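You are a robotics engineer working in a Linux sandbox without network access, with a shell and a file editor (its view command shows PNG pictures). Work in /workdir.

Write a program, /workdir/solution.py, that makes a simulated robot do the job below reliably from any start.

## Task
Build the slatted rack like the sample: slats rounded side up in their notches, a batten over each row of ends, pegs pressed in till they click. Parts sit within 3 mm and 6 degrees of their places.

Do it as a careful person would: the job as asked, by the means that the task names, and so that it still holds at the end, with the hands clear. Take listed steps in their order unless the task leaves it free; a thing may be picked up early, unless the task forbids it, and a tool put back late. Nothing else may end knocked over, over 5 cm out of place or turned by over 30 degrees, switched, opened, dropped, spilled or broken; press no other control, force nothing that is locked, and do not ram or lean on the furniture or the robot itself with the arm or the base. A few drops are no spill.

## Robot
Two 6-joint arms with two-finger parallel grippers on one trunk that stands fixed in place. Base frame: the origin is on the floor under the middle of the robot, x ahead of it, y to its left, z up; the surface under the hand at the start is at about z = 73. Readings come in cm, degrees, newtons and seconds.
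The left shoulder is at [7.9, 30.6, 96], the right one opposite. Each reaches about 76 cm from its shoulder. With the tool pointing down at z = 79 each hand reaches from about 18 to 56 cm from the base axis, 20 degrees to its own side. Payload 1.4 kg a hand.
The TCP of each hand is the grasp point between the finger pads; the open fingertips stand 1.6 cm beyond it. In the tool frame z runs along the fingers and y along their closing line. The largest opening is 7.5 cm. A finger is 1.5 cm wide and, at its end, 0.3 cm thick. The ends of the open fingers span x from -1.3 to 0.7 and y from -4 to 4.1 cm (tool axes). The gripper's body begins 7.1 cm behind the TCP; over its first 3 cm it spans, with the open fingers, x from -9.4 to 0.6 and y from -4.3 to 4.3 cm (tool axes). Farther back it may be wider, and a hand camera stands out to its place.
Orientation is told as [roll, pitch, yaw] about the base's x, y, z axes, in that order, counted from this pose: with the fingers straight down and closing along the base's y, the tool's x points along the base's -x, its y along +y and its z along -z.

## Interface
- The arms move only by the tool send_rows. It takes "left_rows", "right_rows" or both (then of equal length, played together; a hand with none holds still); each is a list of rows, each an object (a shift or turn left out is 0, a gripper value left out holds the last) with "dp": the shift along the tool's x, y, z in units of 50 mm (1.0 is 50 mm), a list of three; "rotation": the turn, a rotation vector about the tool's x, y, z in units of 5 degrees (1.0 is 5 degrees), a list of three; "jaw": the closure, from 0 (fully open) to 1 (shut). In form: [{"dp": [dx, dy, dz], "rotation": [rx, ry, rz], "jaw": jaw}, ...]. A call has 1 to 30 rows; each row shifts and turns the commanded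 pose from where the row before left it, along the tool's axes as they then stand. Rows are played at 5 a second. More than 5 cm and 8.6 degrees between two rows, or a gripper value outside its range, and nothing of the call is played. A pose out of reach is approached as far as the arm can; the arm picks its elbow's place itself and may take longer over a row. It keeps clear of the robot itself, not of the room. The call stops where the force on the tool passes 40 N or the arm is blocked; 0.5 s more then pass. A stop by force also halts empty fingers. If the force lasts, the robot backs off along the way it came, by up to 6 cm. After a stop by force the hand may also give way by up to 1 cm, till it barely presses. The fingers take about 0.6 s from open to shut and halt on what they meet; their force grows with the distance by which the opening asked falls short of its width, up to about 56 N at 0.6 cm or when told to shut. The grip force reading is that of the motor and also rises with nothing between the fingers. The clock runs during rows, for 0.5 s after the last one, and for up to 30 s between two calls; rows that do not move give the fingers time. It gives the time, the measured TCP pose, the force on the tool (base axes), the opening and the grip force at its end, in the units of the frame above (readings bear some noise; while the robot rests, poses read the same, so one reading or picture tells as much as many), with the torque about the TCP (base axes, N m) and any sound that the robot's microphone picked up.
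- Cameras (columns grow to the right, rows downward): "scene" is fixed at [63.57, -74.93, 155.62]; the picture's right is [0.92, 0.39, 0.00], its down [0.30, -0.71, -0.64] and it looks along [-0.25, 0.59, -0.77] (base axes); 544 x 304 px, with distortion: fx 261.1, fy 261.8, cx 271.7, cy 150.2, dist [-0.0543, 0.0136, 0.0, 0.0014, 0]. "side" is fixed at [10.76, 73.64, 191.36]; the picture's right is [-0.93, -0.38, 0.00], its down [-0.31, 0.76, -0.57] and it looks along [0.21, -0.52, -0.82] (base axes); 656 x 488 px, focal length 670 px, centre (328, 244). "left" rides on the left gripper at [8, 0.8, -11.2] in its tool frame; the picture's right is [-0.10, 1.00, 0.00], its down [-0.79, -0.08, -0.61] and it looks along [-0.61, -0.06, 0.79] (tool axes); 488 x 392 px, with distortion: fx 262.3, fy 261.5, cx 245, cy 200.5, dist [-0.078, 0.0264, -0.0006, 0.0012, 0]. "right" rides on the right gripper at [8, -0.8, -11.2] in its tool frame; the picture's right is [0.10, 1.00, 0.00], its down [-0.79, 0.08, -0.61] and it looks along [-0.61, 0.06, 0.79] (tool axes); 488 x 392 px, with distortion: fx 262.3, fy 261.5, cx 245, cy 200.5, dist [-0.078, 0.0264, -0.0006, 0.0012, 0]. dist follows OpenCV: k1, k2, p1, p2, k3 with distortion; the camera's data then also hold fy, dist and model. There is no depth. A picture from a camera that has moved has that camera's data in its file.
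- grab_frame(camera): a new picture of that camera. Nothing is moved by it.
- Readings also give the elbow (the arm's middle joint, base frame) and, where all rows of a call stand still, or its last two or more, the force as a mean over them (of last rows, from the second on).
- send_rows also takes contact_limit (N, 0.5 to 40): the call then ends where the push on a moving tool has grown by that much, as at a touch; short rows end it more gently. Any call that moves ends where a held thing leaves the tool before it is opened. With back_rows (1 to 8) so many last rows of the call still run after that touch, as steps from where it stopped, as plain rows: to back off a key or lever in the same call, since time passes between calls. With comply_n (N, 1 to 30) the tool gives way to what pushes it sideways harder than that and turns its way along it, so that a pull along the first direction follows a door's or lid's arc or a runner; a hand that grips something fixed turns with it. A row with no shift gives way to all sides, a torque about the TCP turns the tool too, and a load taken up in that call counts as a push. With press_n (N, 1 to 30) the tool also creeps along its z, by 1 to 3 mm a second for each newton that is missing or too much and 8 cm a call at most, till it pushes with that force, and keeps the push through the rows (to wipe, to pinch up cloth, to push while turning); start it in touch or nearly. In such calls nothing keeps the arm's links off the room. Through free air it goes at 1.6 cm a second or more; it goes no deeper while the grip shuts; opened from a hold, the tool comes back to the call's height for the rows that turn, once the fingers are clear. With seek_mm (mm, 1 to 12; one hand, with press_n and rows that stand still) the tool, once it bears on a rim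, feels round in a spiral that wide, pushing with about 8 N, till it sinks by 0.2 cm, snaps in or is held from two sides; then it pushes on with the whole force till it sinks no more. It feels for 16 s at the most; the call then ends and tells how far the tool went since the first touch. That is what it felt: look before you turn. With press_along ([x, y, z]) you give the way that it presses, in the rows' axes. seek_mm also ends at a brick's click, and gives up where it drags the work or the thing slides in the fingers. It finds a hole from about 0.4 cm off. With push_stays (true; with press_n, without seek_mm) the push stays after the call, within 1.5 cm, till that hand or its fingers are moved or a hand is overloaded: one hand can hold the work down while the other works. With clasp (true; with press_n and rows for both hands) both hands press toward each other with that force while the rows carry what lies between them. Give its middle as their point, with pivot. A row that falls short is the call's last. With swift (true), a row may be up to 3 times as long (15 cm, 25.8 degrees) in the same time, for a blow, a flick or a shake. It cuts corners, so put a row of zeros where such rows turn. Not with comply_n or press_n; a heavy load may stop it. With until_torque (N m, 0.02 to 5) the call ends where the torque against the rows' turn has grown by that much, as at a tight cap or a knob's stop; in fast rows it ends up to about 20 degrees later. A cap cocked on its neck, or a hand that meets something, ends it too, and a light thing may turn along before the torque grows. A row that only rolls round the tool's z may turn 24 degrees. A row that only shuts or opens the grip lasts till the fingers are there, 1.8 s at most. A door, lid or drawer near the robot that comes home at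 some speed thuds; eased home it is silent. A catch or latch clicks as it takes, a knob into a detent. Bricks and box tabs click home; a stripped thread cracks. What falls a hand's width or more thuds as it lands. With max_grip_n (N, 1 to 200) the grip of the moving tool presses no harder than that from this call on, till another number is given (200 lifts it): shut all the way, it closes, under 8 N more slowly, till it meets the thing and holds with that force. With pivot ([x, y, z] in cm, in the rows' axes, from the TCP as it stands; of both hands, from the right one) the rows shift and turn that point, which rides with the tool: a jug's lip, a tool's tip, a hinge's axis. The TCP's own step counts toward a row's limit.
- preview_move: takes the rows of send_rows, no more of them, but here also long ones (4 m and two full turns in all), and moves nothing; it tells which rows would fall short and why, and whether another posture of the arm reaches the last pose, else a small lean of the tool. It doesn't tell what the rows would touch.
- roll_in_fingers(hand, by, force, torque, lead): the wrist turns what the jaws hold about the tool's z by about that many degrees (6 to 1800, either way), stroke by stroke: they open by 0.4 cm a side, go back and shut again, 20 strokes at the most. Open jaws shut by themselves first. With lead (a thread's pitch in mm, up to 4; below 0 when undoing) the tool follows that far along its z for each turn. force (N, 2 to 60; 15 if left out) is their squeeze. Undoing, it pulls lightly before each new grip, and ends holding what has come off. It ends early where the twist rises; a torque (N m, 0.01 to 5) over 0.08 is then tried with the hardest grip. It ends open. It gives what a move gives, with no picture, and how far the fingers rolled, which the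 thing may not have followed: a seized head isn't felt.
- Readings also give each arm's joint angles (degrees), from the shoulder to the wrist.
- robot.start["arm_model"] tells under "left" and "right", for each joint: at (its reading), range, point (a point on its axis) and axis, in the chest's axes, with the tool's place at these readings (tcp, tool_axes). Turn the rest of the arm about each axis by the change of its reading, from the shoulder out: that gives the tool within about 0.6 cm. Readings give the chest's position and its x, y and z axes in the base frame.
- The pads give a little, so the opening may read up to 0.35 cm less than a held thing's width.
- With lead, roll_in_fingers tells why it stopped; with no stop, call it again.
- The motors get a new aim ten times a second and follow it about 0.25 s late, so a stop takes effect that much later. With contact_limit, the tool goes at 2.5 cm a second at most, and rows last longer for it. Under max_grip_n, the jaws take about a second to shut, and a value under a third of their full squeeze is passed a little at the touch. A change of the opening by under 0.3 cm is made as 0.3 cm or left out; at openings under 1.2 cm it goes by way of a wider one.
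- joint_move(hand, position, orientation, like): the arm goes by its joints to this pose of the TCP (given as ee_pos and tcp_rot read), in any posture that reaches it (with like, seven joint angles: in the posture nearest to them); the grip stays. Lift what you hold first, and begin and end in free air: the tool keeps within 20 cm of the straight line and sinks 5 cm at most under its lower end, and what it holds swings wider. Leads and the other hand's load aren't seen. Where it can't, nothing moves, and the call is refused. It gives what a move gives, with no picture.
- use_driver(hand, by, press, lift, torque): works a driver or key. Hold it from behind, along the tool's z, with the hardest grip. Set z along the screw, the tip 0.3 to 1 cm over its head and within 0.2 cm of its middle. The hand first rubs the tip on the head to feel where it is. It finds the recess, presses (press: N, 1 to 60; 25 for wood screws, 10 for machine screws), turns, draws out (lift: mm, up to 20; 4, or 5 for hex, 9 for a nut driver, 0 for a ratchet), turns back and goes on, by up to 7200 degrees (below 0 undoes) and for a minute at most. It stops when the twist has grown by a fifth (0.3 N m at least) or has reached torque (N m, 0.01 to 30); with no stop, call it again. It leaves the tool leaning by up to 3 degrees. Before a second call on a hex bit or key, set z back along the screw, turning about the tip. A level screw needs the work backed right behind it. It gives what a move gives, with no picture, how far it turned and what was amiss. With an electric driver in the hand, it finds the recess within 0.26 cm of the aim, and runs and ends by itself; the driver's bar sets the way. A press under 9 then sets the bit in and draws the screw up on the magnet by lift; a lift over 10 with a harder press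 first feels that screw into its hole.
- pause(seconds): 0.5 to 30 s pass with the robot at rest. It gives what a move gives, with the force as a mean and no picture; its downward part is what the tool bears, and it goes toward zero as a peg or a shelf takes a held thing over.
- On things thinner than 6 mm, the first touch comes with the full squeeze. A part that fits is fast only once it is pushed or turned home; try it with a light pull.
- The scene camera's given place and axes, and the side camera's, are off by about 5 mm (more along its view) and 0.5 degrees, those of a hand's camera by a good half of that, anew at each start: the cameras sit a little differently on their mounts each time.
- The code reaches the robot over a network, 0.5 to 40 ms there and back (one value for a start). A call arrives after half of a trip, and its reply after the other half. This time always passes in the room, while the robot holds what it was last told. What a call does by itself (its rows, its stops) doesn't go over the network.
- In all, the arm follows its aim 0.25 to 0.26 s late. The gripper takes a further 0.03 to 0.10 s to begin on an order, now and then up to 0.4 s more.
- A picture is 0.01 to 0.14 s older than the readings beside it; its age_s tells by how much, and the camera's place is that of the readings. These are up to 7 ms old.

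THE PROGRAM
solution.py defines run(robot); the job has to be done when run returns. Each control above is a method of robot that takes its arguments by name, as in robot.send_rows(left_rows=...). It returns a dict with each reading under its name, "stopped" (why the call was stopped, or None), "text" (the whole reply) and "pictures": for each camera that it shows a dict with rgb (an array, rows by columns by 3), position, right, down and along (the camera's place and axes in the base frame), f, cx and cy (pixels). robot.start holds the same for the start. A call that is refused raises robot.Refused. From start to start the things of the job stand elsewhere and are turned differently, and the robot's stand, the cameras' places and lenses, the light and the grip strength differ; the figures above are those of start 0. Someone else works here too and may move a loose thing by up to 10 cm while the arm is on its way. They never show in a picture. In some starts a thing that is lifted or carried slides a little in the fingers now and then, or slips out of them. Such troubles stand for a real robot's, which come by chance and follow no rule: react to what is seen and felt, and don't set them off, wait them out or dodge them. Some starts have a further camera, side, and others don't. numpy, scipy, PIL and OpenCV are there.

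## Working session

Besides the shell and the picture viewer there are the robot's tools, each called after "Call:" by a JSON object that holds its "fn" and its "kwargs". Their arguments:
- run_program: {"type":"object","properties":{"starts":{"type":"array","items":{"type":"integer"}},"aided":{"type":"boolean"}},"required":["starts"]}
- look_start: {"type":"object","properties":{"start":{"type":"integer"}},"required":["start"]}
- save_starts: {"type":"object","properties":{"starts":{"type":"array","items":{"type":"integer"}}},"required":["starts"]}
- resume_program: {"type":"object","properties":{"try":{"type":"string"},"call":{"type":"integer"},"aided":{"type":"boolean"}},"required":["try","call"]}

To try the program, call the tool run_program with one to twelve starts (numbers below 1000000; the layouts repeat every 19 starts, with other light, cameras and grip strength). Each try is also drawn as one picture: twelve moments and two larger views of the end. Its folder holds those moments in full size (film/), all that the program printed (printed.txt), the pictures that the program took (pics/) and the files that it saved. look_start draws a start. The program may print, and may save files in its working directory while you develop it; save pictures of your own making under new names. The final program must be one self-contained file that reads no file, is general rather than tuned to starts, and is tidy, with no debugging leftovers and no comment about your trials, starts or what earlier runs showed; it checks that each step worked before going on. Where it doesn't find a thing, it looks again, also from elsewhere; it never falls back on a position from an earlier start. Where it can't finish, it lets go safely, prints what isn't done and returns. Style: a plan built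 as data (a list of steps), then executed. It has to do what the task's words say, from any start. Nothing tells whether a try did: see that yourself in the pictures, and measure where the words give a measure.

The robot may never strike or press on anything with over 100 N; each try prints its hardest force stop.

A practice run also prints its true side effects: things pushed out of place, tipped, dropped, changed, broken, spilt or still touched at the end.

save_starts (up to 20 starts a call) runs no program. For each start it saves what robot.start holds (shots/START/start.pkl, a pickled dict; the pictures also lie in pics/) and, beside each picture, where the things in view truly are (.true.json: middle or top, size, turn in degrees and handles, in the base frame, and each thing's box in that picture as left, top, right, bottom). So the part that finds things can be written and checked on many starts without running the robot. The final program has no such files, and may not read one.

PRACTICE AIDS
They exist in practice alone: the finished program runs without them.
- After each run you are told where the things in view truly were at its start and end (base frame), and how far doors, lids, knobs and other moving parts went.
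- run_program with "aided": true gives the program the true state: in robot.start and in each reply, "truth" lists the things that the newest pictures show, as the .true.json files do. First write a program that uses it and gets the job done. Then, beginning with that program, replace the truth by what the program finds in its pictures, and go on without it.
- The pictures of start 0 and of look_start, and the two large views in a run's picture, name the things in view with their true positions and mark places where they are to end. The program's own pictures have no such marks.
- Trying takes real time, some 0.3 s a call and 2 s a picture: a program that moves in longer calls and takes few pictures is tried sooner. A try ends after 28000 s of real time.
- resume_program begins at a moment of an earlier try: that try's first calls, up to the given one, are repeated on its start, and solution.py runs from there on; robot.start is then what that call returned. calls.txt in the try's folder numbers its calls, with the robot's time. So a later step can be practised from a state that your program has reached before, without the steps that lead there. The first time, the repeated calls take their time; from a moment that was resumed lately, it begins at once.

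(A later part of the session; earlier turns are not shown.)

Call:
{"fn": "run_program", "kwargs": {"starts": [62,63,64,65,66,67,68,69,70,71,74,78]}}

```text
start 62: the program ran to its end; ended at 1417 s after 784 calls; force stops 0; side effects: none; picture: runs/050_start62/film.png
truly, at the start (base frame, cm): notched rack frame middle [55.1, -1.4, 74.5], turned -88.0 degrees; wide green slat middle [58.2, 26.8, 73.6], turned -92.0 degrees; narrow pale slat middle [56.4, 43.0, 73.6], turned -108.0 degrees; narrow pale slat middle [68.0, 33.8, 73.6], turned -92.0 degrees; narrow pale slat middle [40.1, 35.2, 73.6], turned 166.0 degrees; wide green slat middle [55.8, -41.5, 73.6], turned 88.0 degrees; narrow pale slat middle [59.8, 22.5, 73.6], turned -85.0 degrees; narrow pale slat middle [55.0, -22.2, 73.6], turned -93.0 degrees; narrow pale slat middle [56.0, -26.3, 73.6], turned -94.0 degrees; wide green slat middle [53.7, -32.7, 73.6], turned -81.0 degrees; dark batten middle [34.7, 4.1, 73.5], turned -95.0 degrees; dark batten middle [41.8, 0.0, 73.5], turned -90.0 degrees; wooden peg middle [35.5, -28.6, 73.9], turned -95.0 degrees; wooden peg middle [40.3, -46.5, 73.9], turned -105.0 degrees; wooden peg middle [43.3, -39.0, 73.7], turned 65.0 degrees; wooden peg middle [35.2, -17.4, 73.7], turned 121.0 degrees
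truly, at the end (base frame, cm): notched rack frame middle [60.4, -1.6, 74.5], turned -90.0 degrees; wide green slat middle [60.5, 11.8, 75.4], turned -90.0 degrees; narrow pale slat middle [60.4, 8.4, 75.4], turned -90.0 degrees; narrow pale slat middle [60.4, 1.7, 75.4], turned -90.0 degrees; narrow pale slat middle [60.4, 5.1, 75.4], turned 90.0 degrees; wide green slat middle [60.3, -15.0, 75.4], turned 90.0 degrees; narrow pale slat middle [60.3, -4.9, 75.4], turned -90.0 degrees; narrow pale slat middle [60.3, -8.3, 75.4], turned -90.0 degrees; narrow pale slat middle [60.3, -11.7, 75.4], turned -91.0 degrees; wide green slat middle [60.3, -1.6, 75.4], turned -90.0 degrees; dark batten middle [34.7, 4.1, 73.5], turned -95.0 degrees; dark batten middle [66.3, -4.2, 76.6], turned -90.0 degrees; wooden peg middle [35.5, -28.6, 73.9], turned -95.0 degrees; wooden peg middle [40.3, -46.5, 73.9], turned -105.0 degrees; wooden peg middle [43.3, -39.0, 73.7], turned 65.0 degrees; wooden peg middle [35.2, -17.4, 73.7], turned 121.0 degrees
[stock 28: 15+0] | 122  batten cannot be pushed| [stock 142: 5+10] | 142  a standing peg lies where fingers cannot take it| [stock 162: 5+10] | 171  batten cannot be pushed| [stock 191: 5+10] | 192  batten cannot be pushed| [stock 212: 5+10] | 213  batten cannot be pushed| [stock 233: 5+10] | 234  batten cannot be pushed| [stock 254: 5+10] | 255  batten cannot be pushed| [stock 275: 5+10] | 276  batten cannot be pushed| | 276 eg (near left peg), lay_out_peg (far left peg), la|

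start 63: the program ran to its end; ended at 1259 s after 763 calls; force stops 0; side effects: none; picture: runs/050_start63/film.png
truly, at the start (base frame, cm): notched rack frame middle [56.5, -5.0, 74.5], turned -90.0 degrees; wide green slat middle [48.7, 22.1, 73.6], turned 85.0 degrees; narrow pale slat middle [42.7, 38.0, 73.6], turned -94.0 degrees; narrow pale slat middle [56.5, 32.6, 73.6], turned -86.0 degrees; narrow pale slat middle [42.3, 28.2, 73.6], turned -87.0 degrees; wide green slat middle [56.0, -36.1, 73.6], turned -92.0 degrees; narrow pale slat middle [56.9, 17.0, 73.6], turned 87.0 degrees; narrow pale slat middle [67.3, -27.2, 73.6], turned 89.0 degrees; narrow pale slat middle [59.0, -32.2, 73.6], turned -88.0 degrees; wide green slat middle [65.3, -46.2, 73.6], turned -61.0 degrees; dark batten middle [33.0, -7.7, 73.5], turned -85.0 degrees; dark batten middle [41.2, -8.6, 73.5], turned -82.0 degrees; wooden peg middle [45.3, -42.6, 73.9], turned 149.0 degrees; wooden peg middle [51.0, -27.6, 73.9], turned -133.0 degrees; wooden peg middle [52.8, -46.9, 73.7], turned -104.0 degrees; wooden peg middle [32.3, -40.1, 73.7], turned -29.0 degrees
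truly, at the end (base frame, cm): notched rack frame middle [55.1, -5.1, 74.5], turned -95.0 degrees; wide green slat middle [56.2, 8.2, 75.4], turned 85.0 degrees; narrow pale slat middle [55.9, 4.9, 75.4], turned -95.0 degrees; narrow pale slat middle [55.6, 1.6, 75.4], turned -95.0 degrees; narrow pale slat middle [55.4, -1.8, 75.4], turned -95.0 degrees; wide green slat middle [55.2, -5.1, 75.4], turned -95.0 degrees; narrow pale slat middle [54.9, -8.5, 75.4], turned 86.0 degrees; narrow pale slat middle [54.6, -11.8, 75.4], turned 86.0 degrees; narrow pale slat middle [54.4, -15.1, 75.4], turned -95.0 degrees; wide green slat middle [54.1, -18.4, 75.4], turned -95.0 degrees; dark batten middle [46.7, -4.4, 76.6], turned -95.0 degrees; dark batten middle [63.6, -5.8, 76.6], turned -95.0 degrees; wooden peg middle [62.4, -22.0, 76.3], turned -66.0 degrees; wooden peg middle [65.0, 10.4, 76.4], turned 101.0 degrees; wooden peg middle [45.3, -20.7, 76.4], turned -135.0 degrees; wooden peg middle [47.9, 11.8, 76.4], turned 160.0 degrees
[stock 18: 15+0] [stock 180: 0+15] | 180 The rack is built.|

start 64: the program ran to its end; ended at 3049 s after 1639 calls; force stops 0; side effects: none; picture: runs/050_start64/film.png
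truly, at the start (base frame, cm): notched rack frame middle [51.5, 2.7, 74.5], turned -88.0 degrees; wide green slat middle [48.6, 33.1, 73.6], turned -87.0 degrees; narrow pale slat middle [72.6, 38.1, 73.6], turned 41.0 degrees; narrow pale slat middle [42.7, 45.4, 73.6], turned -101.0 degrees; narrow pale slat middle [54.9, 38.9, 73.6], turned -94.0 degrees; wide green slat middle [54.6, -25.9, 73.6], turned -92.0 degrees; narrow pale slat middle [40.9, 28.9, 73.6], turned 88.0 degrees; narrow pale slat middle [51.5, -17.5, 73.6], turned -90.0 degrees; narrow pale slat middle [54.4, -21.5, 73.6], turned -90.0 degrees; wide green slat middle [64.5, -33.6, 73.6], turned -92.0 degrees; dark batten middle [30.1, 1.8, 73.5], turned -94.0 degrees; dark batten middle [36.3, 4.9, 73.5], turned -87.0 degrees; wooden peg middle [48.5, -33.6, 73.9], turned 174.0 degrees; wooden peg middle [62.4, -39.4, 73.9], turned 86.0 degrees; wooden peg middle [29.7, -39.6, 73.7], turned 25.0 degrees; wooden peg middle [27.7, -30.9, 73.7], turned -105.0 degrees
truly, at the end (base frame, cm): 
[stock 28: 15+0] | 30  right arm does not reach| [stock 40: 15+0] | 79  held thing left tool| [stock 99: 12+3] | 103  a pale slat lay off its flat side| [stock 113: 12+3] | 138  held thing left tool| [stock 158: 9+6] | 170  a pale slat lay off its flat side| [stock 190: 9+6] | 212  a pale slat lay off its flat side| [stock 222: 8+7] | 224  held thing left tool| [stock 234: 8+7] | 246  a pale slat lay off its flat side| [stock 256: 8+7] | 268  a pale slat lay off its flat side| [stock 278: 8+7] | 290  a pale slat lay off its flat side| [stock 300: 8+7] | 312  a pale slat lay off its flat side| [stock 322: 8+7] | 334  a pale slat lay off its flat side| [stock 344: 8+7] | 356  a pale slat lay off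 its flat side| | 356 near left peg), press_peg (near left peg), lay_out|

start 65: the program ran to its end; ended at 1578 s after 921 calls; force stops 0; side effects: none; picture: runs/050_start65/film.png
truly, at the start (base frame, cm): notched rack frame middle [48.8, -10.6, 74.5], turned -88.0 degrees; wide green slat middle [47.1, 16.4, 73.6], turned -93.0 degrees; narrow pale slat middle [42.6, 34.5, 73.6], turned -120.0 degrees; narrow pale slat middle [51.2, 26.2, 73.6], turned -86.0 degrees; narrow pale slat middle [38.1, 21.8, 73.6], turned 90.0 degrees; wide green slat middle [42.1, -41.5, 73.6], turned -97.0 degrees; narrow pale slat middle [51.9, 11.2, 73.6], turned -80.0 degrees; narrow pale slat middle [49.2, -33.7, 73.6], turned -91.0 degrees; narrow pale slat middle [46.5, -37.0, 73.6], turned -89.0 degrees; wide green slat middle [66.0, -47.8, 73.6], turned -91.0 degrees; dark batten middle [26.4, -2.6, 73.5], turned -93.0 degrees; dark batten middle [32.5, -10.2, 73.5], turned -89.0 degrees; wooden peg middle [22.7, -29.8, 73.9], turned -53.0 degrees; wooden peg middle [23.9, -47.9, 73.9], turned -38.0 degrees; wooden peg middle [46.2, -52.9, 73.7], turned 149.0 degrees; wooden peg middle [33.1, -54.3, 73.7], turned 13.0 degrees
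truly, at the end (base frame, cm): notched rack frame middle [46.8, -10.4, 74.5], turned -88.0 degrees; wide green slat middle [46.4, 3.0, 75.4], turned -88.0 degrees; narrow pale slat middle [46.5, -0.3, 75.4], turned -88.0 degrees; narrow pale slat middle [46.6, -3.7, 75.4], turned -88.0 degrees; narrow pale slat middle [46.7, -7.0, 75.4], turned 92.0 degrees; wide green slat middle [46.8, -10.4, 75.4], turned -88.0 degrees; narrow pale slat middle [46.9, -13.7, 75.4], turned -88.0 degrees; narrow pale slat middle [47.1, -20.4, 75.4], turned -88.0 degrees; narrow pale slat middle [47.0, -17.1, 75.4], turned -88.0 degrees; wide green slat middle [47.2, -23.7, 75.4], turned -88.0 degrees; dark batten middle [38.3, -10.6, 76.6], turned -88.0 degrees; dark batten middle [55.3, -10.1, 76.6], turned -88.0 degrees; wooden peg middle [37.7, 5.7, 76.4], turned 166.0 degrees; wooden peg middle [54.9, 6.2, 76.4], turned 106.0 degrees; wooden peg middle [55.9, -26.4, 76.3], turned -75.0 degrees; wooden peg middle [38.7, -26.9, 76.3], turned -119.0 degrees
| 21  right arm fell short| [stock 31: 15+0] | 32  standing peg is not where it was| [stock 42: 15+0] | 51  held thing left tool| [stock 71: 14+1] | 88  no free way for right arm| [stock 98: 12+3] [stock 242: 0+15] | 242 The rack is built.|

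start 66: the program ran to its end; ended at 1226 s after 776 calls; force stops 0; side effects: none; picture: runs/050_start66/film.png
truly, at the start (base frame, cm): notched rack frame middle [53.3, -1.5, 74.5], turned -93.0 degrees; wide green slat middle [61.8, 21.7, 73.6], turned -77.0 degrees; narrow pale slat middle [40.8, 45.1, 73.6], turned -118.0 degrees; narrow pale slat middle [46.7, 37.5, 73.6], turned -89.0 degrees; narrow pale slat middle [39.7, 29.6, 73.6], turned -104.0 degrees; wide green slat middle [50.5, -31.3, 73.6], turned -91.0 degrees; narrow pale slat middle [38.2, 22.0, 73.6], turned -98.0 degrees; narrow pale slat middle [51.5, -23.6, 73.6], turned -93.0 degrees; narrow pale slat middle [52.5, -27.3, 73.6], turned -92.0 degrees; wide green slat middle [52.0, -39.7, 73.6], turned -91.0 degrees; dark batten middle [31.0, -0.1, 73.5], turned -95.0 degrees; dark batten middle [39.2, -6.2, 73.5], turned -90.0 degrees; wooden peg middle [48.2, -46.2, 73.9], turned 18.0 degrees; wooden peg middle [36.8, -44.2, 73.9], turned -59.0 degrees; wooden peg middle [28.2, -26.3, 73.7], turned 81.0 degrees; wooden peg middle [30.9, -42.5, 73.7], turned 35.0 degrees
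truly, at the end (base frame, cm): notched rack frame middle [52.0, -0.9, 74.5], turned -94.0 degrees; wide green slat middle [53.0, 12.4, 75.4], turned -94.0 degrees; narrow pale slat middle [52.8, 9.1, 75.4], turned -94.0 degrees; narrow pale slat middle [52.6, 5.7, 75.4], turned -94.0 degrees; narrow pale slat middle [52.3, 2.4, 75.4], turned -94.0 degrees; wide green slat middle [52.1, -1.0, 75.4], turned -94.0 degrees; narrow pale slat middle [51.7, -4.3, 75.4], turned -94.0 degrees; narrow pale slat middle [51.5, -7.6, 75.4], turned -94.0 degrees; narrow pale slat middle [51.2, -11.0, 75.4], turned -94.0 degrees; wide green slat middle [51.0, -14.3, 75.4], turned -94.0 degrees; dark batten middle [43.6, -0.2, 76.6], turned -94.0 degrees; dark batten middle [60.6, -1.5, 76.6], turned -94.0 degrees; wooden peg middle [59.4, -17.8, 76.4], turned -66.0 degrees; wooden peg middle [61.8, 14.7, 76.4], turned 57.0 degrees; wooden peg middle [44.7, 15.9, 76.3], turned -169.0 degrees; wooden peg middle [42.3, -16.6, 76.3], turned -137.0 degrees
[stock 18: 15+0] [stock 163: 0+15] | 163 The rack is built.|

start 67: the program ran to its end; ended at 1248 s after 765 calls; force stops 0; side effects: none; picture: runs/050_start67/film.png
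truly, at the start (base frame, cm): notched rack frame middle [46.9, 4.5, 74.5], turned -89.0 degrees; wide green slat middle [33.3, 31.2, 73.6], turned -93.0 degrees; narrow pale slat middle [56.8, 41.4, 73.6], turned -60.0 degrees; narrow pale slat middle [35.7, 41.8, 73.6], turned -71.0 degrees; narrow pale slat middle [60.5, 30.6, 73.6], turned -84.0 degrees; wide green slat middle [44.5, -27.6, 73.6], turned -96.0 degrees; narrow pale slat middle [54.1, 49.2, 73.6], turned 90.0 degrees; narrow pale slat middle [47.7, -16.9, 73.6], turned -94.0 degrees; narrow pale slat middle [42.4, -23.1, 73.6], turned -87.0 degrees; wide green slat middle [46.2, -35.2, 73.6], turned 83.0 degrees; dark batten middle [26.0, 3.9, 73.5], turned -95.0 degrees; dark batten middle [32.3, 3.9, 73.5], turned -92.0 degrees; wooden peg middle [26.6, -38.4, 73.9], turned -127.0 degrees; wooden peg middle [22.8, -32.8, 73.9], turned 55.0 degrees; wooden peg middle [44.1, -42.0, 73.7], turned -20.0 degrees; wooden peg middle [23.7, -25.7, 73.7], turned -63.0 degrees
truly, at the end (base frame, cm): notched rack frame middle [45.5, 4.5, 74.5], turned -93.0 degrees; wide green slat middle [46.2, 17.8, 75.4], turned -93.0 degrees; narrow pale slat middle [45.7, 7.8, 75.4], turned -93.0 degrees; narrow pale slat middle [45.9, 11.1, 75.4], turned -93.0 degrees; narrow pale slat middle [45.4, 1.1, 75.4], turned -93.0 degrees; wide green slat middle [45.5, 4.4, 75.4], turned -93.0 degrees; narrow pale slat middle [46.1, 14.5, 75.4], turned 87.0 degrees; narrow pale slat middle [45.2, -2.2, 75.4], turned -93.0 degrees; narrow pale slat middle [45.0, -5.6, 75.4], turned -93.0 degrees; wide green slat middle [44.8, -8.9, 75.4], turned 87.0 degrees; dark batten middle [54.1, 4.1, 76.6], turned -93.0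 degrees; dark batten middle [37.0, 5.0, 76.6], turned -93.0 degrees; wooden peg middle [53.2, -12.3, 76.4], turned -74.0 degrees; wooden peg middle [55.0, 20.3, 76.3], turned 131.0 degrees; wooden peg middle [36.0, -11.3, 76.3], turned -30.0 degrees; wooden peg middle [37.8, 21.2, 76.3], turned 102.0 degrees
[stock 28: 15+0] | 119  peg lies badly in fingers| [stock 129: 4+11] [stock 191: 0+15] | 191 The rack is built.|

start 68: the program ran to its end; ended at 1571 s after 885 calls; force stops 0; side effects: none; picture: runs/050_start68/film.png
truly, at the start (base frame, cm): notched rack frame middle [56.0, 3.9, 74.5], turned -92.0 degrees; wide green slat middle [61.6, 32.0, 73.6], turned -86.0 degrees; narrow pale slat middle [42.2, 50.1, 73.6], turned -112.0 degrees; narrow pale slat middle [69.0, 45.0, 73.6], turned 98.0 degrees; narrow pale slat middle [55.3, 37.3, 73.6], turned -87.0 degrees; wide green slat middle [66.0, -26.9, 73.6], turned -92.0 degrees; narrow pale slat middle [55.7, 24.9, 73.6], turned -87.0 degrees; narrow pale slat middle [47.7, -40.2, 73.6], turned -71.0 degrees; narrow pale slat middle [57.3, -21.6, 73.6], turned 81.0 degrees; wide green slat middle [61.2, -32.5, 73.6], turned -98.0 degrees; dark batten middle [35.4, 7.2, 73.5], turned -83.0 degrees; dark batten middle [41.8, 5.0, 73.5], turned -90.0 degrees; wooden peg middle [46.6, -32.5, 73.9], turned -128.0 degrees; wooden peg middle [36.5, -14.7, 73.9], turned 40.0 degrees; wooden peg middle [30.4, -32.7, 73.7], turned -82.0 degrees; wooden peg middle [44.4, -20.5, 73.7], turned 13.0 degrees
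truly, at the end (base frame, cm): notched rack frame middle [54.8, 4.1, 74.5], turned -86.0 degrees; wide green slat middle [53.9, 17.5, 75.4], turned -86.0 degrees; narrow pale slat middle [54.4, 10.8, 75.4], turned -86.0 degrees; narrow pale slat middle [54.7, 7.4, 75.4], turned 94.0 degrees; narrow pale slat middle [55.1, 0.8, 75.4], turned -86.0 degrees; wide green slat middle [54.9, 4.2, 75.4], turned -86.0 degrees; narrow pale slat middle [55.3, -2.5, 75.4], turned -86.0 degrees; narrow pale slat middle [54.2, 14.1, 75.4], turned -86.0 degrees; narrow pale slat middle [55.6, -5.9, 75.4], turned 94.0 degrees; wide green slat middle [55.8, -9.2, 75.4], turned -86.0 degrees; dark batten middle [46.4, 3.6, 76.6], turned -86.0 degrees; dark batten middle [63.4, 4.7, 76.6], turned -86.0 degrees; wooden peg middle [64.5, -11.6, 76.4], turned -117.0 degrees; wooden peg middle [45.2, 19.8, 76.4], turned 109.0 degrees; wooden peg middle [47.4, -12.7, 76.4], turned -131.0 degrees; wooden peg middle [62.3, 21.0, 76.3], turned 65.0 degrees
[stock 28: 15+0] | 68  pale slat is not where it was| [stock 88: 10+5] [stock 222: 0+15] | 222 The rack is built.|

start 69: the program ran to its end; ended at 1994 s after 1211 calls; force stops 0; side effects: none; picture: runs/050_start69/film.png
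truly, at the start (base frame, cm): notched rack frame middle [56.5, 0.0, 74.5], turned -90.0 degrees; wide green slat middle [61.5, 28.2, 73.6], turned 84.0 degrees; narrow pale slat middle [72.1, 43.7, 73.6], turned 58.0 degrees; narrow pale slat middle [43.0, 34.5, 73.6], turned -176.0 degrees; narrow pale slat middle [58.4, 34.3, 73.6], turned -99.0 degrees; wide green slat middle [61.3, -34.4, 73.6], turned 77.0 degrees; narrow pale slat middle [59.8, 21.0, 73.6], turned -97.0 degrees; narrow pale slat middle [57.5, -20.2, 73.6], turned -91.0 degrees; narrow pale slat middle [57.2, -28.8, 73.6], turned -90.0 degrees; wide green slat middle [44.2, -36.6, 73.6], turned 0.0 degrees; dark batten middle [36.9, 25.0, 73.5], turned 88.0 degrees; dark batten middle [41.8, 0.0, 73.5], turned -90.0 degrees; wooden peg middle [55.5, -44.6, 73.9], turned -96.0 degrees; wooden peg middle [34.3, -21.0, 73.9], turned 14.0 degrees; wooden peg middle [49.1, -36.9, 73.7], turned -104.0 degrees; wooden peg middle [34.9, -12.3, 73.7], turned -102.0 degrees
truly, at the end (base frame, cm): notched rack frame middle [55.3, -0.6, 74.5], turned -100.0 degrees; wide green slat middle [55.4, -0.7, 75.4], turned 80.0 degrees; narrow pale slat middle [57.1, 9.2, 75.4], turned 80.0 degrees; narrow pale slat middle [56.5, 5.9, 75.4], turned -100.0 degrees; narrow pale slat middle [55.9, 2.7, 75.4], turned -100.0 degrees; wide green slat middle [53.0, -13.8, 75.4], turned 80.0 degrees; narrow pale slat middle [54.8, -4.0, 75.4], turned -100.0 degrees; narrow pale slat middle [54.2, -7.2, 75.4], turned -100.0 degrees; narrow pale slat middle [53.6, -10.6, 75.4], turned -100.0 degrees; wide green slat middle [57.6, 12.5, 75.4], turned -100.0 degrees; dark batten middle [46.9, 0.7, 76.6], turned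 80.0 degrees; dark batten middle [63.8, -2.1, 76.6], turned -100.0 degrees; wooden peg middle [44.1, -15.3, 76.5], turned -129.0 degrees; wooden peg middle [61.0, -18.2, 76.4], turned -68.0 degrees; wooden peg middle [66.5, 14.0, 76.3], turned 20.0 degrees; wooden peg middle [49.6, 16.9, 76.5], turned 71.0 degrees
[stock 28: 15+0] | 151  peg does not go into frame's hole| [stock 161: 3+12] | 171  peg lies badly in fingers| [stock 181: 3+12] | 202  fingers missed peg| [stock 212: 2+13] [stock 242: 0+15] | 242 The rack is built.|

start 70: the program ran to its end; ended at 1447 s after 844 calls; force stops 0; side effects: none; picture: runs/050_start70/film.png
truly, at the start (base frame, cm): notched rack frame middle [56.5, -5.0, 74.5], turned -90.0 degrees; wide green slat middle [56.3, 20.5, 73.6], turned 95.0 degrees; narrow pale slat middle [56.8, 27.3, 73.6], turned -96.0 degrees; narrow pale slat middle [70.4, 34.4, 73.6], turned -85.0 degrees; narrow pale slat middle [43.2, 30.5, 73.6], turned 176.0 degrees; wide green slat middle [67.3, -41.6, 73.6], turned 66.0 degrees; narrow pale slat middle [63.6, 15.8, 73.6], turned 94.0 degrees; narrow pale slat middle [57.4, -25.1, 73.6], turned 89.0 degrees; narrow pale slat middle [56.2, -30.3, 73.6], turned -89.0 degrees; wide green slat middle [50.8, -51.2, 73.6], turned 90.0 degrees; dark batten middle [36.8, 18.3, 73.5], turned 88.0 degrees; dark batten middle [42.0, -3.1, 73.5], turned -91.0 degrees; wooden peg middle [52.9, -38.9, 73.9], turned -76.0 degrees; wooden peg middle [35.2, -17.1, 73.9], turned 96.0 degrees; wooden peg middle [35.6, -22.8, 73.7], turned 38.0 degrees; wooden peg middle [47.9, -41.9, 73.7], turned 35.0 degrees
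truly, at the end (base frame, cm): notched rack frame middle [54.4, -5.3, 74.5], turned -98.0 degrees; wide green slat middle [56.2, 7.9, 75.4], turned 82.0 degrees; narrow pale slat middle [55.4, 1.3, 75.4], turned 82.0 degrees; narrow pale slat middle [54.9, -2.0, 75.4], turned -98.0 degrees; narrow pale slat middle [54.0, -8.7, 75.4], turned 83.0 degrees; wide green slat middle [54.5, -5.4, 75.4], turned 82.0 degrees; narrow pale slat middle [55.8, 4.7, 75.4], turned 82.0 degrees; narrow pale slat middle [53.6, -11.9, 75.4], turned 83.0 degrees; narrow pale slat middle [53.1, -15.3, 75.4], turned -97.0 degrees; wide green slat middle [52.7, -18.6, 75.4], turned 82.0 degrees; dark batten middle [46.0, -4.2, 76.6], turned 82.0 degrees; dark batten middle [63.0, -6.5, 76.6], turned -98.0 degrees; wooden peg middle [43.8, -20.3, 76.4], turned -106.0 degrees; wooden peg middle [65.1, 9.7, 76.3], turned 112.0 degrees; wooden peg middle [48.1, 12.0, 76.3], turned 66.0 degrees; wooden peg middle [60.8, -22.6, 76.4], turned -29.0 degrees
[stock 28: 15+0] [stock 197: 0+15] | 197 The rack is built.|

start 71: the program ran to its end; ended at 1424 s after 839 calls; force stops 0; side effects: none; picture: runs/050_start71/film.png
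truly, at the start (base frame, cm): notched rack frame middle [51.8, 3.8, 74.5], turned -91.0 degrees; wide green slat middle [51.1, 26.9, 73.6], turned -91.0 degrees; narrow pale slat middle [41.7, 41.5, 73.6], turned -102.0 degrees; narrow pale slat middle [51.5, 37.0, 73.6], turned -90.0 degrees; narrow pale slat middle [56.8, 32.4, 73.6], turned 99.0 degrees; wide green slat middle [59.7, -32.5, 73.6], turned -85.0 degrees; narrow pale slat middle [36.3, 28.2, 73.6], turned 168.0 degrees; narrow pale slat middle [52.1, -19.4, 73.6], turned -106.0 degrees; narrow pale slat middle [50.9, -28.0, 73.6], turned -90.0 degrees; wide green slat middle [54.4, -42.5, 73.6], turned 112.0 degrees; dark batten middle [31.0, 0.0, 73.5], turned -90.0 degrees; dark batten middle [36.8, 0.0, 73.5], turned -90.0 degrees; wooden peg middle [27.6, -26.5, 73.9], turned 36.0 degrees; wooden peg middle [26.6, -13.1, 73.9], turned 121.0 degrees; wooden peg middle [42.2, -41.6, 73.7], turned -109.0 degrees; wooden peg middle [32.9, -20.8, 73.7], turned 35.0 degrees
truly, at the end (base frame, cm): notched rack frame middle [50.5, 3.3, 74.5], turned -93.0 degrees; wide green slat middle [51.3, 16.6, 75.4], turned -93.0 degrees; narrow pale slat middle [51.2, 13.3, 75.4], turned -93.0 degrees; narrow pale slat middle [51.0, 9.9, 75.4], turned -93.0 degrees; narrow pale slat middle [50.8, 6.6, 75.4], turned 87.0 degrees; wide green slat middle [50.6, 3.3, 75.4], turned -93.0 degrees; narrow pale slat middle [50.4, -0.1, 75.4], turned 87.0 degrees; narrow pale slat middle [50.1, -3.4, 75.4], turned -93.0 degrees; narrow pale slat middle [49.9, -6.8, 75.4], turned -93.0 degrees; wide green slat middle [49.7, -10.1, 75.4], turned 87.0 degrees; dark batten middle [42.0, 3.8, 76.6], turned -93.0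 degrees; dark batten middle [59.0, 2.8, 76.6], turned -93.0 degrees; wooden peg middle [58.2, -13.5, 76.3], turned -78.0 degrees; wooden peg middle [42.9, 20.0, 76.4], turned 100.0 degrees; wooden peg middle [41.0, -12.5, 76.4], turned -126.0 degrees; wooden peg middle [60.1, 19.0, 76.4], turned 42.0 degrees
[stock 18: 15+0] | 34  pale slat is not where it was| [stock 44: 13+2] [stock 199: 0+15] | 199 The rack is built.|

start 74: the program ran to its end; ended at 500 s after 299 calls; force stops 0; side effects: sl batten1 is still touched; picture: runs/050_start74/film.png
truly, at the start (base frame, cm): notched rack frame middle [46.1, 8.4, 74.5], turned -92.0 degrees; wide green slat middle [36.1, 37.4, 73.6], turned -99.0 degrees; narrow pale slat middle [46.5, 53.3, 73.6], turned 83.0 degrees; narrow pale slat middle [35.4, 46.7, 73.6], turned 92.0 degrees; narrow pale slat middle [46.0, 42.6, 73.6], turned -91.0 degrees; wide green slat middle [44.4, -22.7, 73.6], turned -82.0 degrees; narrow pale slat middle [41.2, 30.6, 73.6], turned 97.0 degrees; narrow pale slat middle [46.4, -12.8, 73.6], turned -92.0 degrees; narrow pale slat middle [44.7, -17.0, 73.6], turned -90.0 degrees; wide green slat middle [42.1, -30.9, 73.6], turned 78.0 degrees; dark batten middle [26.5, 14.6, 73.5], turned -91.0 degrees; dark batten middle [31.1, 6.4, 73.5], turned -90.0 degrees; wooden peg middle [22.9, -32.6, 73.9], turned 135.0 degrees; wooden peg middle [23.3, -26.8, 73.9], turned 40.0 degrees; wooden peg middle [24.0, -21.7, 73.7], turned 70.0 degrees; wooden peg middle [21.2, -2.5, 73.7], turned -40.0 degrees
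truly, at the end (base frame, cm): notched rack frame middle [46.0, 8.4, 74.5], turned -92.0 degrees; wide green slat middle [36.1, 37.4, 73.6], turned -99.0 degrees; narrow pale slat middle [41.0, 18.5, 75.9], turned 93.0 degrees; narrow pale slat middle [46.2, 15.0, 75.4], turned 88.0 degrees; narrow pale slat middle [46.2, 11.7, 75.4], turned -92.0 degrees; wide green slat middle [46.1, 8.3, 75.4], turned -92.0 degrees; narrow pale slat middle [45.9, 5.0, 75.4], turned 88.0 degrees; narrow pale slat middle [45.8, 1.6, 75.4], turned -92.0 degrees; narrow pale slat middle [45.7, -1.7, 75.4], turned -92.0 degrees; wide green slat middle [45.6, -5.0, 75.4], turned 88.0 degrees; dark batten middle [26.5, 14.6, 73.5], turned -91.0 degrees; dark batten middle [30.4, 5.8, 83.2], turned -90.0 degrees; wooden peg middle [22.9, -32.6, 73.9], turned 135.0 degrees; wooden peg middle [23.3, -26.8, 73.9], turned 40.0 degrees; wooden peg middle [24.0, -21.7, 73.7], turned 70.0 degrees; wooden peg middle [21.2, -2.5, 73.7], turned -40.0 degrees
[stock 18: 15+0] | 79  slat 8 from right does not lie in its notches| [stock 99: 8+7] | 102  there is no room to put batten down| | 102  there is no room to put batten down| | 102  there is no room to put batten down| | 102  there is no room to put batten down| | 102  there is no room to put batten down| | 102  there is no room to put batten down| | 102  there is no room to put batten down| | 102  there is no room to put batten down| | 102  there is no room to put batten down| | 102  there is no room to put batten down| | 102  there is no room to put batten down| | 102  there is no room to put batten down| | 102 eg (near left peg), lay_out_peg (far left peg), la|

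start 78: the program ran to its end; ended at 1404 s after 846 calls; force stops 0; side effects: none; picture: runs/050_start78/film.png
truly, at the start (base frame, cm): notched rack frame middle [51.5, 0.0, 74.5], turned -90.0 degrees; wide green slat middle [50.9, 26.4, 73.6], turned -90.0 degrees; narrow pale slat middle [56.3, 41.0, 73.6], turned -95.0 degrees; narrow pale slat middle [52.3, 36.2, 73.6], turned -89.0 degrees; narrow pale slat middle [54.2, 31.2, 73.6], turned -83.0 degrees; wide green slat middle [52.5, -31.7, 73.6], turned -89.0 degrees; narrow pale slat middle [51.8, 21.0, 73.6], turned -97.0 degrees; narrow pale slat middle [63.1, -20.5, 73.6], turned -92.0 degrees; narrow pale slat middle [53.7, -27.7, 73.6], turned -92.0 degrees; wide green slat middle [55.7, -35.6, 73.6], turned -90.0 degrees; dark batten middle [27.9, -17.3, 73.5], turned 93.0 degrees; dark batten middle [37.1, 14.2, 73.5], turned -94.0 degrees; wooden peg middle [40.0, -44.7, 73.9], turned 180.0 degrees; wooden peg middle [64.6, -41.4, 73.9], turned -62.0 degrees; wooden peg middle [34.6, -17.4, 73.7], turned -83.0 degrees; wooden peg middle [40.5, -36.7, 73.7], turned -31.0 degrees
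truly, at the end (base frame, cm): notched rack frame middle [49.3, 0.2, 74.5], turned -92.0 degrees; wide green slat middle [49.7, 13.6, 75.4], turned -92.0 degrees; narrow pale slat middle [49.6, 10.2, 75.4], turned -92.0 degrees; narrow pale slat middle [49.5, 6.9, 75.4], turned -92.0 degrees; narrow pale slat middle [49.4, 3.6, 75.4], turned -92.0 degrees; wide green slat middle [49.3, 0.2, 75.4], turned -92.0 degrees; narrow pale slat middle [49.2, -3.1, 75.4], turned -92.0 degrees; narrow pale slat middle [49.1, -6.5, 75.4], turned -92.0 degrees; narrow pale slat middle [49.0, -9.8, 75.4], turned -92.0 degrees; wide green slat middle [48.9, -13.1, 75.4], turned -92.0 degrees; dark batten middle [57.8, -0.1, 76.6], turned 88.0 degrees; dark batten middle [40.8, 0.6, 76.6], turned -92.0 degrees; wooden peg middle [57.4, -16.3, 76.3], turned -108.0 degrees; wooden peg middle [58.4, 16.3, 76.4], turned 104.0 degrees; wooden peg middle [40.2, -15.8, 76.4], turned -135.0 degrees; wooden peg middle [41.2, 16.8, 76.4], turned 103.0 degrees
[stock 18: 15+0] | 54  pale slat is not where it was| [stock 64: 10+5] | 146  peg is not where it was| [stock 156: 2+13] [stock 198: 0+15] | 198 The rack is built.|
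```

```bash
cd /workdir && cp -r src tmp/src_050 && cat tmp/log.py | head -60 && cat tmp/sh.py | head -50 && cat tmp/st.py
```

```text
"""python tmp/log.py RUN list FROM TO [tags] | show N N N ... [k=2 crop=..]"""
exec(open('/workdir/tmp/lib.py').read())
def note(*a,**k): pass
def load(run):
    d=(glob.glob(f'runs/{run}') or sorted(glob.glob(f'runs/{run}*')))[0]; L=pickle.load(open(d+'/log.pkl','rb'))
    files=[f for f in sorted(glob.glob(d+'/pics/*.png'),key=lambda f:int(os.path.basename(f).split('_')[0])) if not os.path.basename(f).startswith('000_')]
    n=max(e['shot'] for e in L); return L,files[-n:] if n else []
def picture(f):
    j=json.load(open(f[:-4]+'.json')); j['rgb']=cv2.imread(f)[:,:,::-1].copy(); return j
import types
def view_of(e,files):
    v=View(picture(files[e['number']-1]),e['view']); Mi=inverse(e['mount']); v.arm=types.SimpleNamespace(load=None); v.number=e['number']
    if e['kind']!='fingertips': v.hidden=v.cover([apply(Mi,s) for s in finger_solids(e['opening'],FINGER)+[PALM]])
    return v
def d6(a,b): return untwist(inverse(a)@b)*[1,1,1,57.3,57.3,57.3]
def line(e):
    t=e['tag']
    if t=='fit': return f"fit {e['kind']} {e['score']:.2f} d{d6(e['guess'],e['pose'])} at {e['pose'][:3,3]}"
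    if t=='send': return f"send {e['side']} {e['rows']} t{e['clock']} {e['tool'][:3,3]} o{e['opening']} F{e['force']} {e['text'] or ''}"
    if t=='reach': return f"reach {e['side']} miss{e['miss']} want{np.degrees(e['goal']-e['q0'])} lack{np.degrees(e['goal']-e['q'])} {'touch' if e['touching'] else ''}"
    if t in('look','start','stock'): return t
    return t+' '+' '.join(f"{k}={np.round(v,2).tolist() if isinstance(v,(np.ndarray,float)) else v}" for k,v in e.items() if k not in('tag','shot','grip','truth','state'))
def shown(run,n,k=1,crop=None,refit=False):
    L,files=load(run)
    es=[e for e in L if e['tag']=='fit' and e['number']==n]; last={e['kind']:e for e in es}
    if not es: im=cv2.resize(picture(files[n-1])['rgb'],None,fx=k,fy=k)
    else:
        v=view_of(es[0],files); things=[Thing(e['kind'],e['pose']) for e in last.values()]
        if refit:
            things=[fit([v],Thing(e['kind'],e['guess']),[Thing(*o) for o in e['others']],e['doubt'],e['reach'],[Thing(*o) for o in e['riders']]) for e in last.values()]
            print(run,n,[(t.kind,round(e['score'],2),round(float(t.score),2)) for t,e in zip(things,last.values())])
        others=[Thing(k,p) for k,p in es[-1]['others'] if not any(k==t.kind and norm(p[:3,3]-t.centre)<1.5 for t in things)]
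        im=draw(v,things,others,k,crop,True).copy()
    cv2.putText(im,f'{run} {n}',(5,20),0,.6,(255,255,255),2); return im
if __name__=='__main__':
    L,files=load(sys.argv[1])
    if sys.argv[2]=='list':
        for e in L:
            if int(sys.argv[3])<=e['shot']<=int(sys.argv[4]) and (e['tag'] in sys.argv[5:] or (len(sys.argv)<6 and e['tag']!='look')): print(e['shot'],line(e))
    else:
        opt=dict(k=1,crop=None,cols=3); ims=[]
        for a in sys.argv[3:]:
            if '=' in a: opt[a.split('=')[0]]=eval(a.split('=')[1])
        for a in sys.argv[3:]:
            if '=' in a: continue
            es=[e for e in L if e['tag']=='fit' and e['number']==int(a)]; last={}
            for e in es: last[e['kind']]=e
            if not es:
                im=cv2.resize(picture(files[int(a)-1])['rgb'],None,fx=opt['k'],fy=opt['k'],interpolation=cv2.INTER_CUBIC); c=opt['crop']; k=opt['k']
                ims.append(im[c[1]*k:c[3]*k,c[0]*k:c[2]*k] if c else im); continue
            v=view_of(es[0],files); things=[Thing(e['kind'],e['pose']) for e in last.values()]
            things+=[Thing(k,e['pose']@inverse(e['guess'])@p) for e in last.values() for k,p in e.get('riders',[]) if not any(k==t.kind and norm(p[:3,3]-t.centre)<1.5 for t in things)]
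            others=[Thing(k,p) for k,p in es[-1]['others'] if not any(k==t.kind and norm(p[:3,3]-t.centre)<1.5 for t in things)]
            im=draw(v,things,others,opt['k'],opt['crop'],True).copy(); cv2.putText(im,a,(5,20),0,.6,(255,255,255),2); ims.append(im)
        mosaic(ims,min(opt['cols'],len(ims)))
"""python tmp/sh.py RUN:N ... [k=1 cols=3]"""
exec(open('/workdir/tmp/log.py').read().split("if __name__")[0])
opt=dict(k=1,cols=3,crop=None,refit=False)
for a in sys.argv[1:]:
    if '=' in a: opt[a.split('=')[0]]=eval(a.split('=')[1])
ims=[]
for a in sys.argv[1:]:
    if ':' in a:
        run,ns=a.split(':')
        ims+=[shown(run,int(n),opt['k'],opt['crop'],opt['refit']) for n in ns.split(',')]
mosaic(ims,min(opt['cols'],len(ims)))
exec(open('/workdir/tmp/log.py').read().split("if __name__")[0])
np.set_printoptions(precision=1,suppress=True,linewidth=200)
class R:
    class Refused(Exception): pass
    def __init__(s,st): s.start=st
    def grab_frame(s,camera): return s.start
def bench_at(run,shot):
    L,_=load(run); b=Bench(R(L[0]['start'])); S=[e for e in L if e['tag']=='place' and e['shot']<=shot][-1]['state']; named={p.name:p for p in PLACES}
    for a,(values,lead,drive) in zip(b.arms,S['arms']): a.errors.values,a.lead,a.drive=values,lead,drive
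    b.frame,b.built=Thing('frame',S['frame']),{named[n]:w for n,w in S['built'].items()}; b.clicked={named[n] for n in S['clicked']}
    b.loose,b.table,b.outline,b.site=[Thing(*t,1) for t in S['loose']],S['table'],S['outline'],S['site']
    b.clutter=[e for e in L if e['tag']=='stock' and e['shot']<=shot][-1]['clutter']
    return b,L
```

```bash
cd /workdir && python tmp/log.py 050_start62 list 100 125 place setback fetch relay push batten steer built 2>/dev/null | cut -c1-220
```

```text
100 built name=far batten score=0.93
100 built name=far batten score=0.93
100 batten miss=[[-9.01, 0.11, -0.0], [-9.08, 0.11, 0.01]]
100 push side=left cost=1.5 yaw=0 lean=30 point=[-1.67, 11.6, 3.56] way=[1.0, 0.0, 0.0] length=7.77
102 built name=far batten score=0.94
102 built name=far batten score=0.95
102 batten miss=[[-8.74, 0.09, -0.0], [-0.46, -0.98, -0.0]]
102 push side=right cost=1.19 yaw=0 lean=20 point=[-0.16, -11.6, 3.55] way=[1.0, 0.0, 0.0] length=2.53
104 built name=far batten score=0.86
104 built name=far batten score=0.93
104 batten miss=[[-5.94, -0.53, 0.0], [-0.89, -0.92, 0.02]]
104 push side=right cost=1.51 yaw=0 lean=30 point=[2.27, -11.6, 3.56] way=[1.0, 0.0, 0.0] length=2.9
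106 built name=far batten score=0.86
106 built name=far batten score=0.88
106 batten miss=[[-2.57, -0.84, 0.01], [-1.45, -0.86, 0.02]]
106 push side=right cost=1.52 yaw=0 lean=30 point=[5.02, -11.6, 3.56] way=[1.0, 0.0, 0.0] length=2.2
108 built name=far batten score=0.82
108 built name=far batten score=0.92
108 batten miss=[[3.66, 1.3, -0.01], [-15.28, -4.76, -0.02]]
108 push side=left cost=0.4 yaw=0 lean=8 point=[-8.18, 11.6, 3.53] way=[1.0, 0.0, 0.0] length=5.27
110 built name=far batten score=0.94
110 built name=far batten score=0.95
110 batten miss=[[2.98, -0.3, -0.0], [-11.25, -3.57, -0.01]]
110 push side=left cost=1.0 yaw=0 lean=20 point=[-3.43, 11.6, 3.54] way=[1.0, 0.0, 0.0] length=4.69
112 built name=far batten score=0.76
112 built name=far batten score=0.82
112 batten miss=[[0.99, -1.9, 0.0], [-6.79, -2.84, -0.0]]
112 push side=left cost=1.5 yaw=0 lean=30 point=[1.04, 11.6, 3.55] way=[1.0, 0.0, 0.0] length=2.99
114 built name=far batten score=0.69
114 built name=far batten score=0.8
114 batten miss=[[-1.62, -2.63, 0.01], [-3.58, -2.69, 0.0]]
114 push side=left cost=1.5 yaw=0 lean=30 point=[3.94, 11.6, 3.55] way=[1.0, 0.0, 0.0] length=3.06
116 built name=far batten score=0.79
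116 built name=far batten score=0.81
116 batten miss=[[-2.59, -2.61, 0.01], [-2.62, -2.61, -0.0]]
116 push side=left cost=1.56 yaw=0 lean=30 point=[4.79, 11.6, 3.55] way=[1.0, 0.0, 0.0] length=2.24
118 built name=far batten score=0.73
118 built name=far batten score=0.81
118 batten miss=[[-2.57, -2.62, 0.01], [-2.62, -2.62, -0.0]]
118 push side=left cost=2.0 yaw=0 lean=40 point=[4.78, 11.6, 3.55] way=[1.0, 0.0, 0.0] length=2.24
120 built name=far batten score=0.66
120 built name=far batten score=0.68
120 batten miss=[[-2.56, -2.62, 0.01], [-2.61, -2.62, -0.0]]
120 push side=left cost=2.0 yaw=0 lean=40 point=[4.8, 11.6, 3.55] way=[1.0, 0.0, 0.0] length=2.23
122 built name=far batten score=0.8
122 built name=far batten score=0.81
122 batten miss=[[-2.57, -2.6, 0.01], [-2.61, -2.6, -0.0]]
122 setback why=Setback: the batten cannot be pushed
```

```bash
cd /workdir && python tmp/log.py 050_start62 list 106 108 send reach push 2>/dev/null | cut -c1-200; python tmp/sh.py 050_start62:106,107,108,116,117,122 k=1 cols=3 2>/dev/null; cp tmp/a.png tmp/a62.png
```

```text
106 push side=right cost=1.52 yaw=0 lean=30 point=[5.02, -11.6, 3.56] way=[1.0, 0.0, 0.0] length=2.2
106 send right 8 t543.3 [ 58.56 -13.03  80.26] o0.0 F[-5.6, -1.7, 0.1] ["right joints allow a turn about the tool's z of: [100.0, -140.0]"]
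106 reach right miss[0.13 0.17 0.03] want[ -9.22  21.85 -16.44 -19.43   8.19  13.56] lack[ 0.03 -0.28  0.56 -0.14  0.06 -0.09] 
107 send right 11 t546.2 [ 58.6  -13.28  77.72] o0.0 F[-0.4, 0.1, 1.4] ["right joints allow a turn about the tool's z of: [100.0, -140.0]"]
107 reach right miss[0.08 0.01 0.17] want[ 0.03  2.39  2.04 -4.41  0.58  0.03] lack[ 0.14  0.14  0.09 -0.04 -0.03 -0.04] 
107 send right 3 t547.3 [ 58.55 -13.26  77.56] o0.0 F[1.3, -0.1, 1.2] ["right joints allow a turn about the tool's z of: [100.0, -140.0]"]
107 reach right miss[0.03 0.04 0.01] want[ 0.14  0.14  0.09 -0.04 -0.03 -0.04] lack[-0.14  0.07 -0.18  0.3  -0.02 -0.01] 
107 send right 11 t550.0 [ 61.04 -13.39  77.41] o0.0 F[-1.0, -0.2, 0.3] ["right joints allow a turn about the tool's z of: [100.0, -140.0]"]
107 reach right miss[-0.33 -0.13 -0.14] want[ -1.1    7.4  -14.6    7.22  -0.48  -0.87] lack[ 0.13  0.18 -0.47 -0.39  0.    0.18] touch
107 send right 8 t552.2 [ 60.3  -13.51  79.92] o0.0 F[-0.5, -0.6, -1.4] ["right joints allow a turn about the tool's z of: [100.0, -140.0]"]
107 reach right miss[-0.02 -0.23 -0.17] want[ 0.47 -4.92  3.52  0.77  0.17  0.48] lack[ 0.1  -0.   -0.35  0.24  0.13  0.41] 
107 send right 9 t554.5 [43.57 -9.83 88.18] o0.0 F[2.4, 0.2, -1.0] ["right joints allow a turn about the tool's z of: [110.0, -120.0]"]
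107 reach right miss[0.02 0.08 0.17] want[  9.67 -26.64  25.41  14.98  -8.25 -12.73] lack[-0.15  0.03  0.35 -0.3   0.08 -0.23] 
108 push side=left cost=0.4 yaw=0 lean=8 point=[-8.18, 11.6, 3.53] way=[1.0, 0.0, 0.0] length=5.27
108 send right 15 t561.7 [ 28.83 -35.96  99.13] o0.0 F[2.3, 0.4, 1.1] ["right joints allow a turn about the tool's z of: [140.0, -110.0]"]
108 reach right miss[-0.18  0.04  0.13] want[-41.91 -37.18  21.36  23.13  -2.51 -15.74] lack[-0.    0.81 -0.43  0.08 -0.16  0.12] 
108 send left 17 t566.4 [45.27  9.62 80.79] o0.0 F[-2.9, 1.0, 0.1] ["left joints allow a turn about the tool's z of: [150.0, -80.0]"]
108 reach left miss[ 0.11 -0.03  0.05] want[ 39.7   52.23 -29.46 -22.25   5.74  41.12] lack[ 0.01 -0.17  0.42 -0.21  0.32 -0.17] 
```

```bash
cd /workdir && python tmp/log.py 050_start74 list 70 103 place setback fetch relay peck stray steer built spotted 2>/dev/null | cut -c1-200 | grep -v "built name=slat [1-7]" | head -70
```

```text
73 steer miss=[[-0.18, 0.16, 1.36], [-0.17, 0.09, 1.01]]
74 steer miss=[[0.32, -0.02, 0.06], [0.32, 0.03, 0.05]]
75 peck miss=[[1.1, -0.12, 0.8], [1.1, -0.0, 1.14]]
76 steer miss=[[0.26, 0.04, 0.08], [0.26, 0.15, 0.19]]
77 steer miss=[[-0.03, -0.01, 0.01], [-0.02, -0.0, -0.01]]
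78 peck miss=[[0.25, -0.02, 0.76], [0.25, -0.11, 0.8]]
79 built name=slat 8 from the right score=0.31
79 setback why=Setback: the slat 8 from the right does not lie in its notches
89 spotted kind=batten at=[29.6, 6.0, 73.0] likelihood=0.9506025910377502 score=0.93
89 spotted kind=batten at=[25.2, 14.0, 73.0] likelihood=0.8845992684364319 score=0.94
89 spotted kind=batten at=[28.8, -12.8, 73.0] likelihood=0.493450790643692 score=0.21
89 spotted kind=batten at=[29.6, 24.8, 73.0] likelihood=0.40224379301071167 score=0.12
89 spotted kind=batten at=[25.6, 32.8, 73.0] likelihood=0.39189305901527405 score=0.41
89 spotted kind=green slat at=[35.1, 36.8, 73.0] likelihood=0.8462238311767578 score=0.63
89 spotted kind=green slat at=[45.3, 35.0, 73.0] likelihood=0.3293868601322174 score=0.09
89 spotted kind=green slat at=[43.4, -5.66, 76.07] likelihood=0.3335069417953491 score=0.57
89 spotted kind=green slat at=[44.3, 7.54, 76.0] likelihood=0.32374295592308044 score=0.61
89 spotted kind=pale slat at=[40.2, 18.2, 73.0] likelihood=0.4613966643810272 score=0.6
89 spotted kind=pale slat at=[37.8, -68.8, 73.0] likelihood=0.45228907465934753 score=0.22
89 spotted kind=pale slat at=[28.8, -22.6, 73.0] likelihood=0.4372105002403259 score=0.19
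89 spotted kind=pale slat at=[38.0, 18.34, 75.35] likelihood=0.5807218551635742 score=1.0
89 spotted kind=pale slat at=[28.4, -20.36, 73.56] likelihood=0.39136290550231934 score=0.28
89 spotted kind=pale slat at=[38.0, 18.04, 75.35] likelihood=0.6207290291786194 score=1.0
89 spotted kind=pale slat at=[45.2, 14.44, 75.93] likelihood=0.4353654086589813 score=0.64
89 spotted kind=pale slat at=[45.5, 11.44, 76.06] likelihood=0.42181727290153503 score=0.83
89 spotted kind=peg at=[18.8, -2.0, 73.96] likelihood=0.8437154293060303 score=0.84
89 spotted kind=peg at=[22.0, -23.4, 73.96] likelihood=0.673129677772522 score=0.75
89 spotted kind=peg at=[22.4, -33.8, 73.96] likelihood=0.6438363194465637 score=0.76
89 spotted kind=peg at=[28.6, -14.4, 73.96] likelihood=0.579031765460968 score=0.43
89 spotted kind=peg at=[82.2, -62.8, 73.96] likelihood=0.5740078091621399 score=0.0
89 spotted kind=peg at=[29.4, -69.2, 73.96] likelihood=0.5737285614013672 score=0.28
89 spotted kind=peg at=[25.8, -28.8, 73.96] likelihood=0.518847644329071 score=0.41
89 spotted kind=peg at=[15.4, 9.2, 73.96] likelihood=0.5142778158187866 score=0.38
89 spotted kind=peg at=[20.8, -28.0, 73.96] likelihood=0.5044125318527222 score=0.79
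89 spotted kind=peg at=[52.8, 2.54, 76.96] likelihood=0.4849330484867096 score=0.44
89 spotted kind=peg at=[34.4, -0.26, 76.96] likelihood=0.4823015332221985 score=0.23
89 spotted kind=peg at=[37.0, 16.54, 76.96] likelihood=0.47182536125183105 score=0.48
89 spotted kind=peg at=[53.2, 12.94, 76.96] likelihood=0.45802468061447144 score=0.4
89 spotted kind=peg at=[34.8, 6.34, 76.96] likelihood=0.4520470201969147 score=0.48
89 spotted kind=peg at=[51.6, 3.54, 76.97] likelihood=0.5206407904624939 score=0.56
89 spotted kind=peg at=[34.4, 10.34, 76.96] likelihood=0.48830729722976685 score=0.17
89 spotted kind=peg at=[55.4, 9.34, 76.96] likelihood=0.4693003296852112 score=0.17
89 spotted kind=peg at=[52.4, 9.74, 76.96] likelihood=0.44917428493499756 score=0.43
99 spotted kind=batten at=[29.6, 6.0, 73.0] likelihood=0.9296959042549133 score=0.9
99 spotted kind=batten at=[25.2, 14.0, 73.0] likelihood=0.8145297765731812 score=0.9
99 spotted kind=batten at=[28.8, -12.8, 73.0] likelihood=0.5018991827964783 score=0.14
99 spotted kind=batten at=[25.2, 32.8, 73.0] likelihood=0.40317389369010925 score=0.25
99 spotted kind=batten at=[29.6, 24.8, 73.0] likelihood=0.39860767126083374 score=0.04
99 spotted kind=green slat at=[34.8, 36.8, 73.0] likelihood=0.832836389541626 score=0.63
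99 spotted kind=green slat at=[24.9, 22.7, 73.0] likelihood=0.33633917570114136 score=0.01
99 spotted kind=green slat at=[45.0, 35.0, 73.0] likelihood=0.32671481370925903 score=0.09
99 spotted kind=green slat at=[43.89, 7.46, 76.0] likelihood=0.3995642066001892 score=0.93
99 spotted kind=green slat at=[43.29, -5.74, 76.08] likelihood=0.3721466362476349 score=0.5
99 spotted kind=pale slat at=[37.5, -68.2, 73.0] likelihood=0.4267823398113251 score=0.22
99 spotted kind=pale slat at=[28.8, -22.6, 73.0] likelihood=0.3970540165901184 score=0.19
99 spotted kind=pale slat at=[48.6, -68.2, 73.0] likelihood=0.39414387941360474 score=0.4
99 spotted kind=pale slat at=[39.39, 17.96, 75.1] likelihood=0.4725295305252075 score=1.0
99 spotted kind=pale slat at=[28.29, -20.14, 73.58] likelihood=0.42170003056526184 score=0.31
99 spotted kind=pale slat at=[37.59, 17.96, 75.44] likelihood=0.5070390105247498 score=1.0
99 spotted kind=pale slat at=[44.79, 4.46, 76.01] likelihood=0.3687247037887573 score=0.9
99 spotted kind=peg at=[18.6, -2.0, 73.96] likelihood=0.8466644883155823 score=0.89
99 spotted kind=peg at=[22.0, -23.4, 73.96] likelihood=0.8423488140106201 score=0.71
99 spotted kind=peg at=[20.6, -28.2, 73.96] likelihood=0.8386397957801819 score=0.73
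99 spotted kind=peg at=[22.4, -34.0, 73.96] likelihood=0.6628579497337341 score=0.73
99 spotted kind=peg at=[29.2, -68.8, 73.96] likelihood=0.5536347031593323 score=0.4
99 spotted kind=peg at=[25.6, -28.8, 73.96] likelihood=0.5473583936691284 score=0.41
99 spotted kind=standing peg at=[25.8, -14.2, 73.96] likelihood=0.5337029099464417 score=0.41
99 spotted kind=peg at=[57.8, -69.0, 73.96] likelihood=0.4696499705314636 score=0.26
99 spotted kind=peg at=[20.2, 57.6, 73.96] likelihood=0.4530434012413025 score=0.2
99 spotted kind=peg at=[52.69, 2.06, 76.96] likelihood=0.48202794790267944 score=0.35
```

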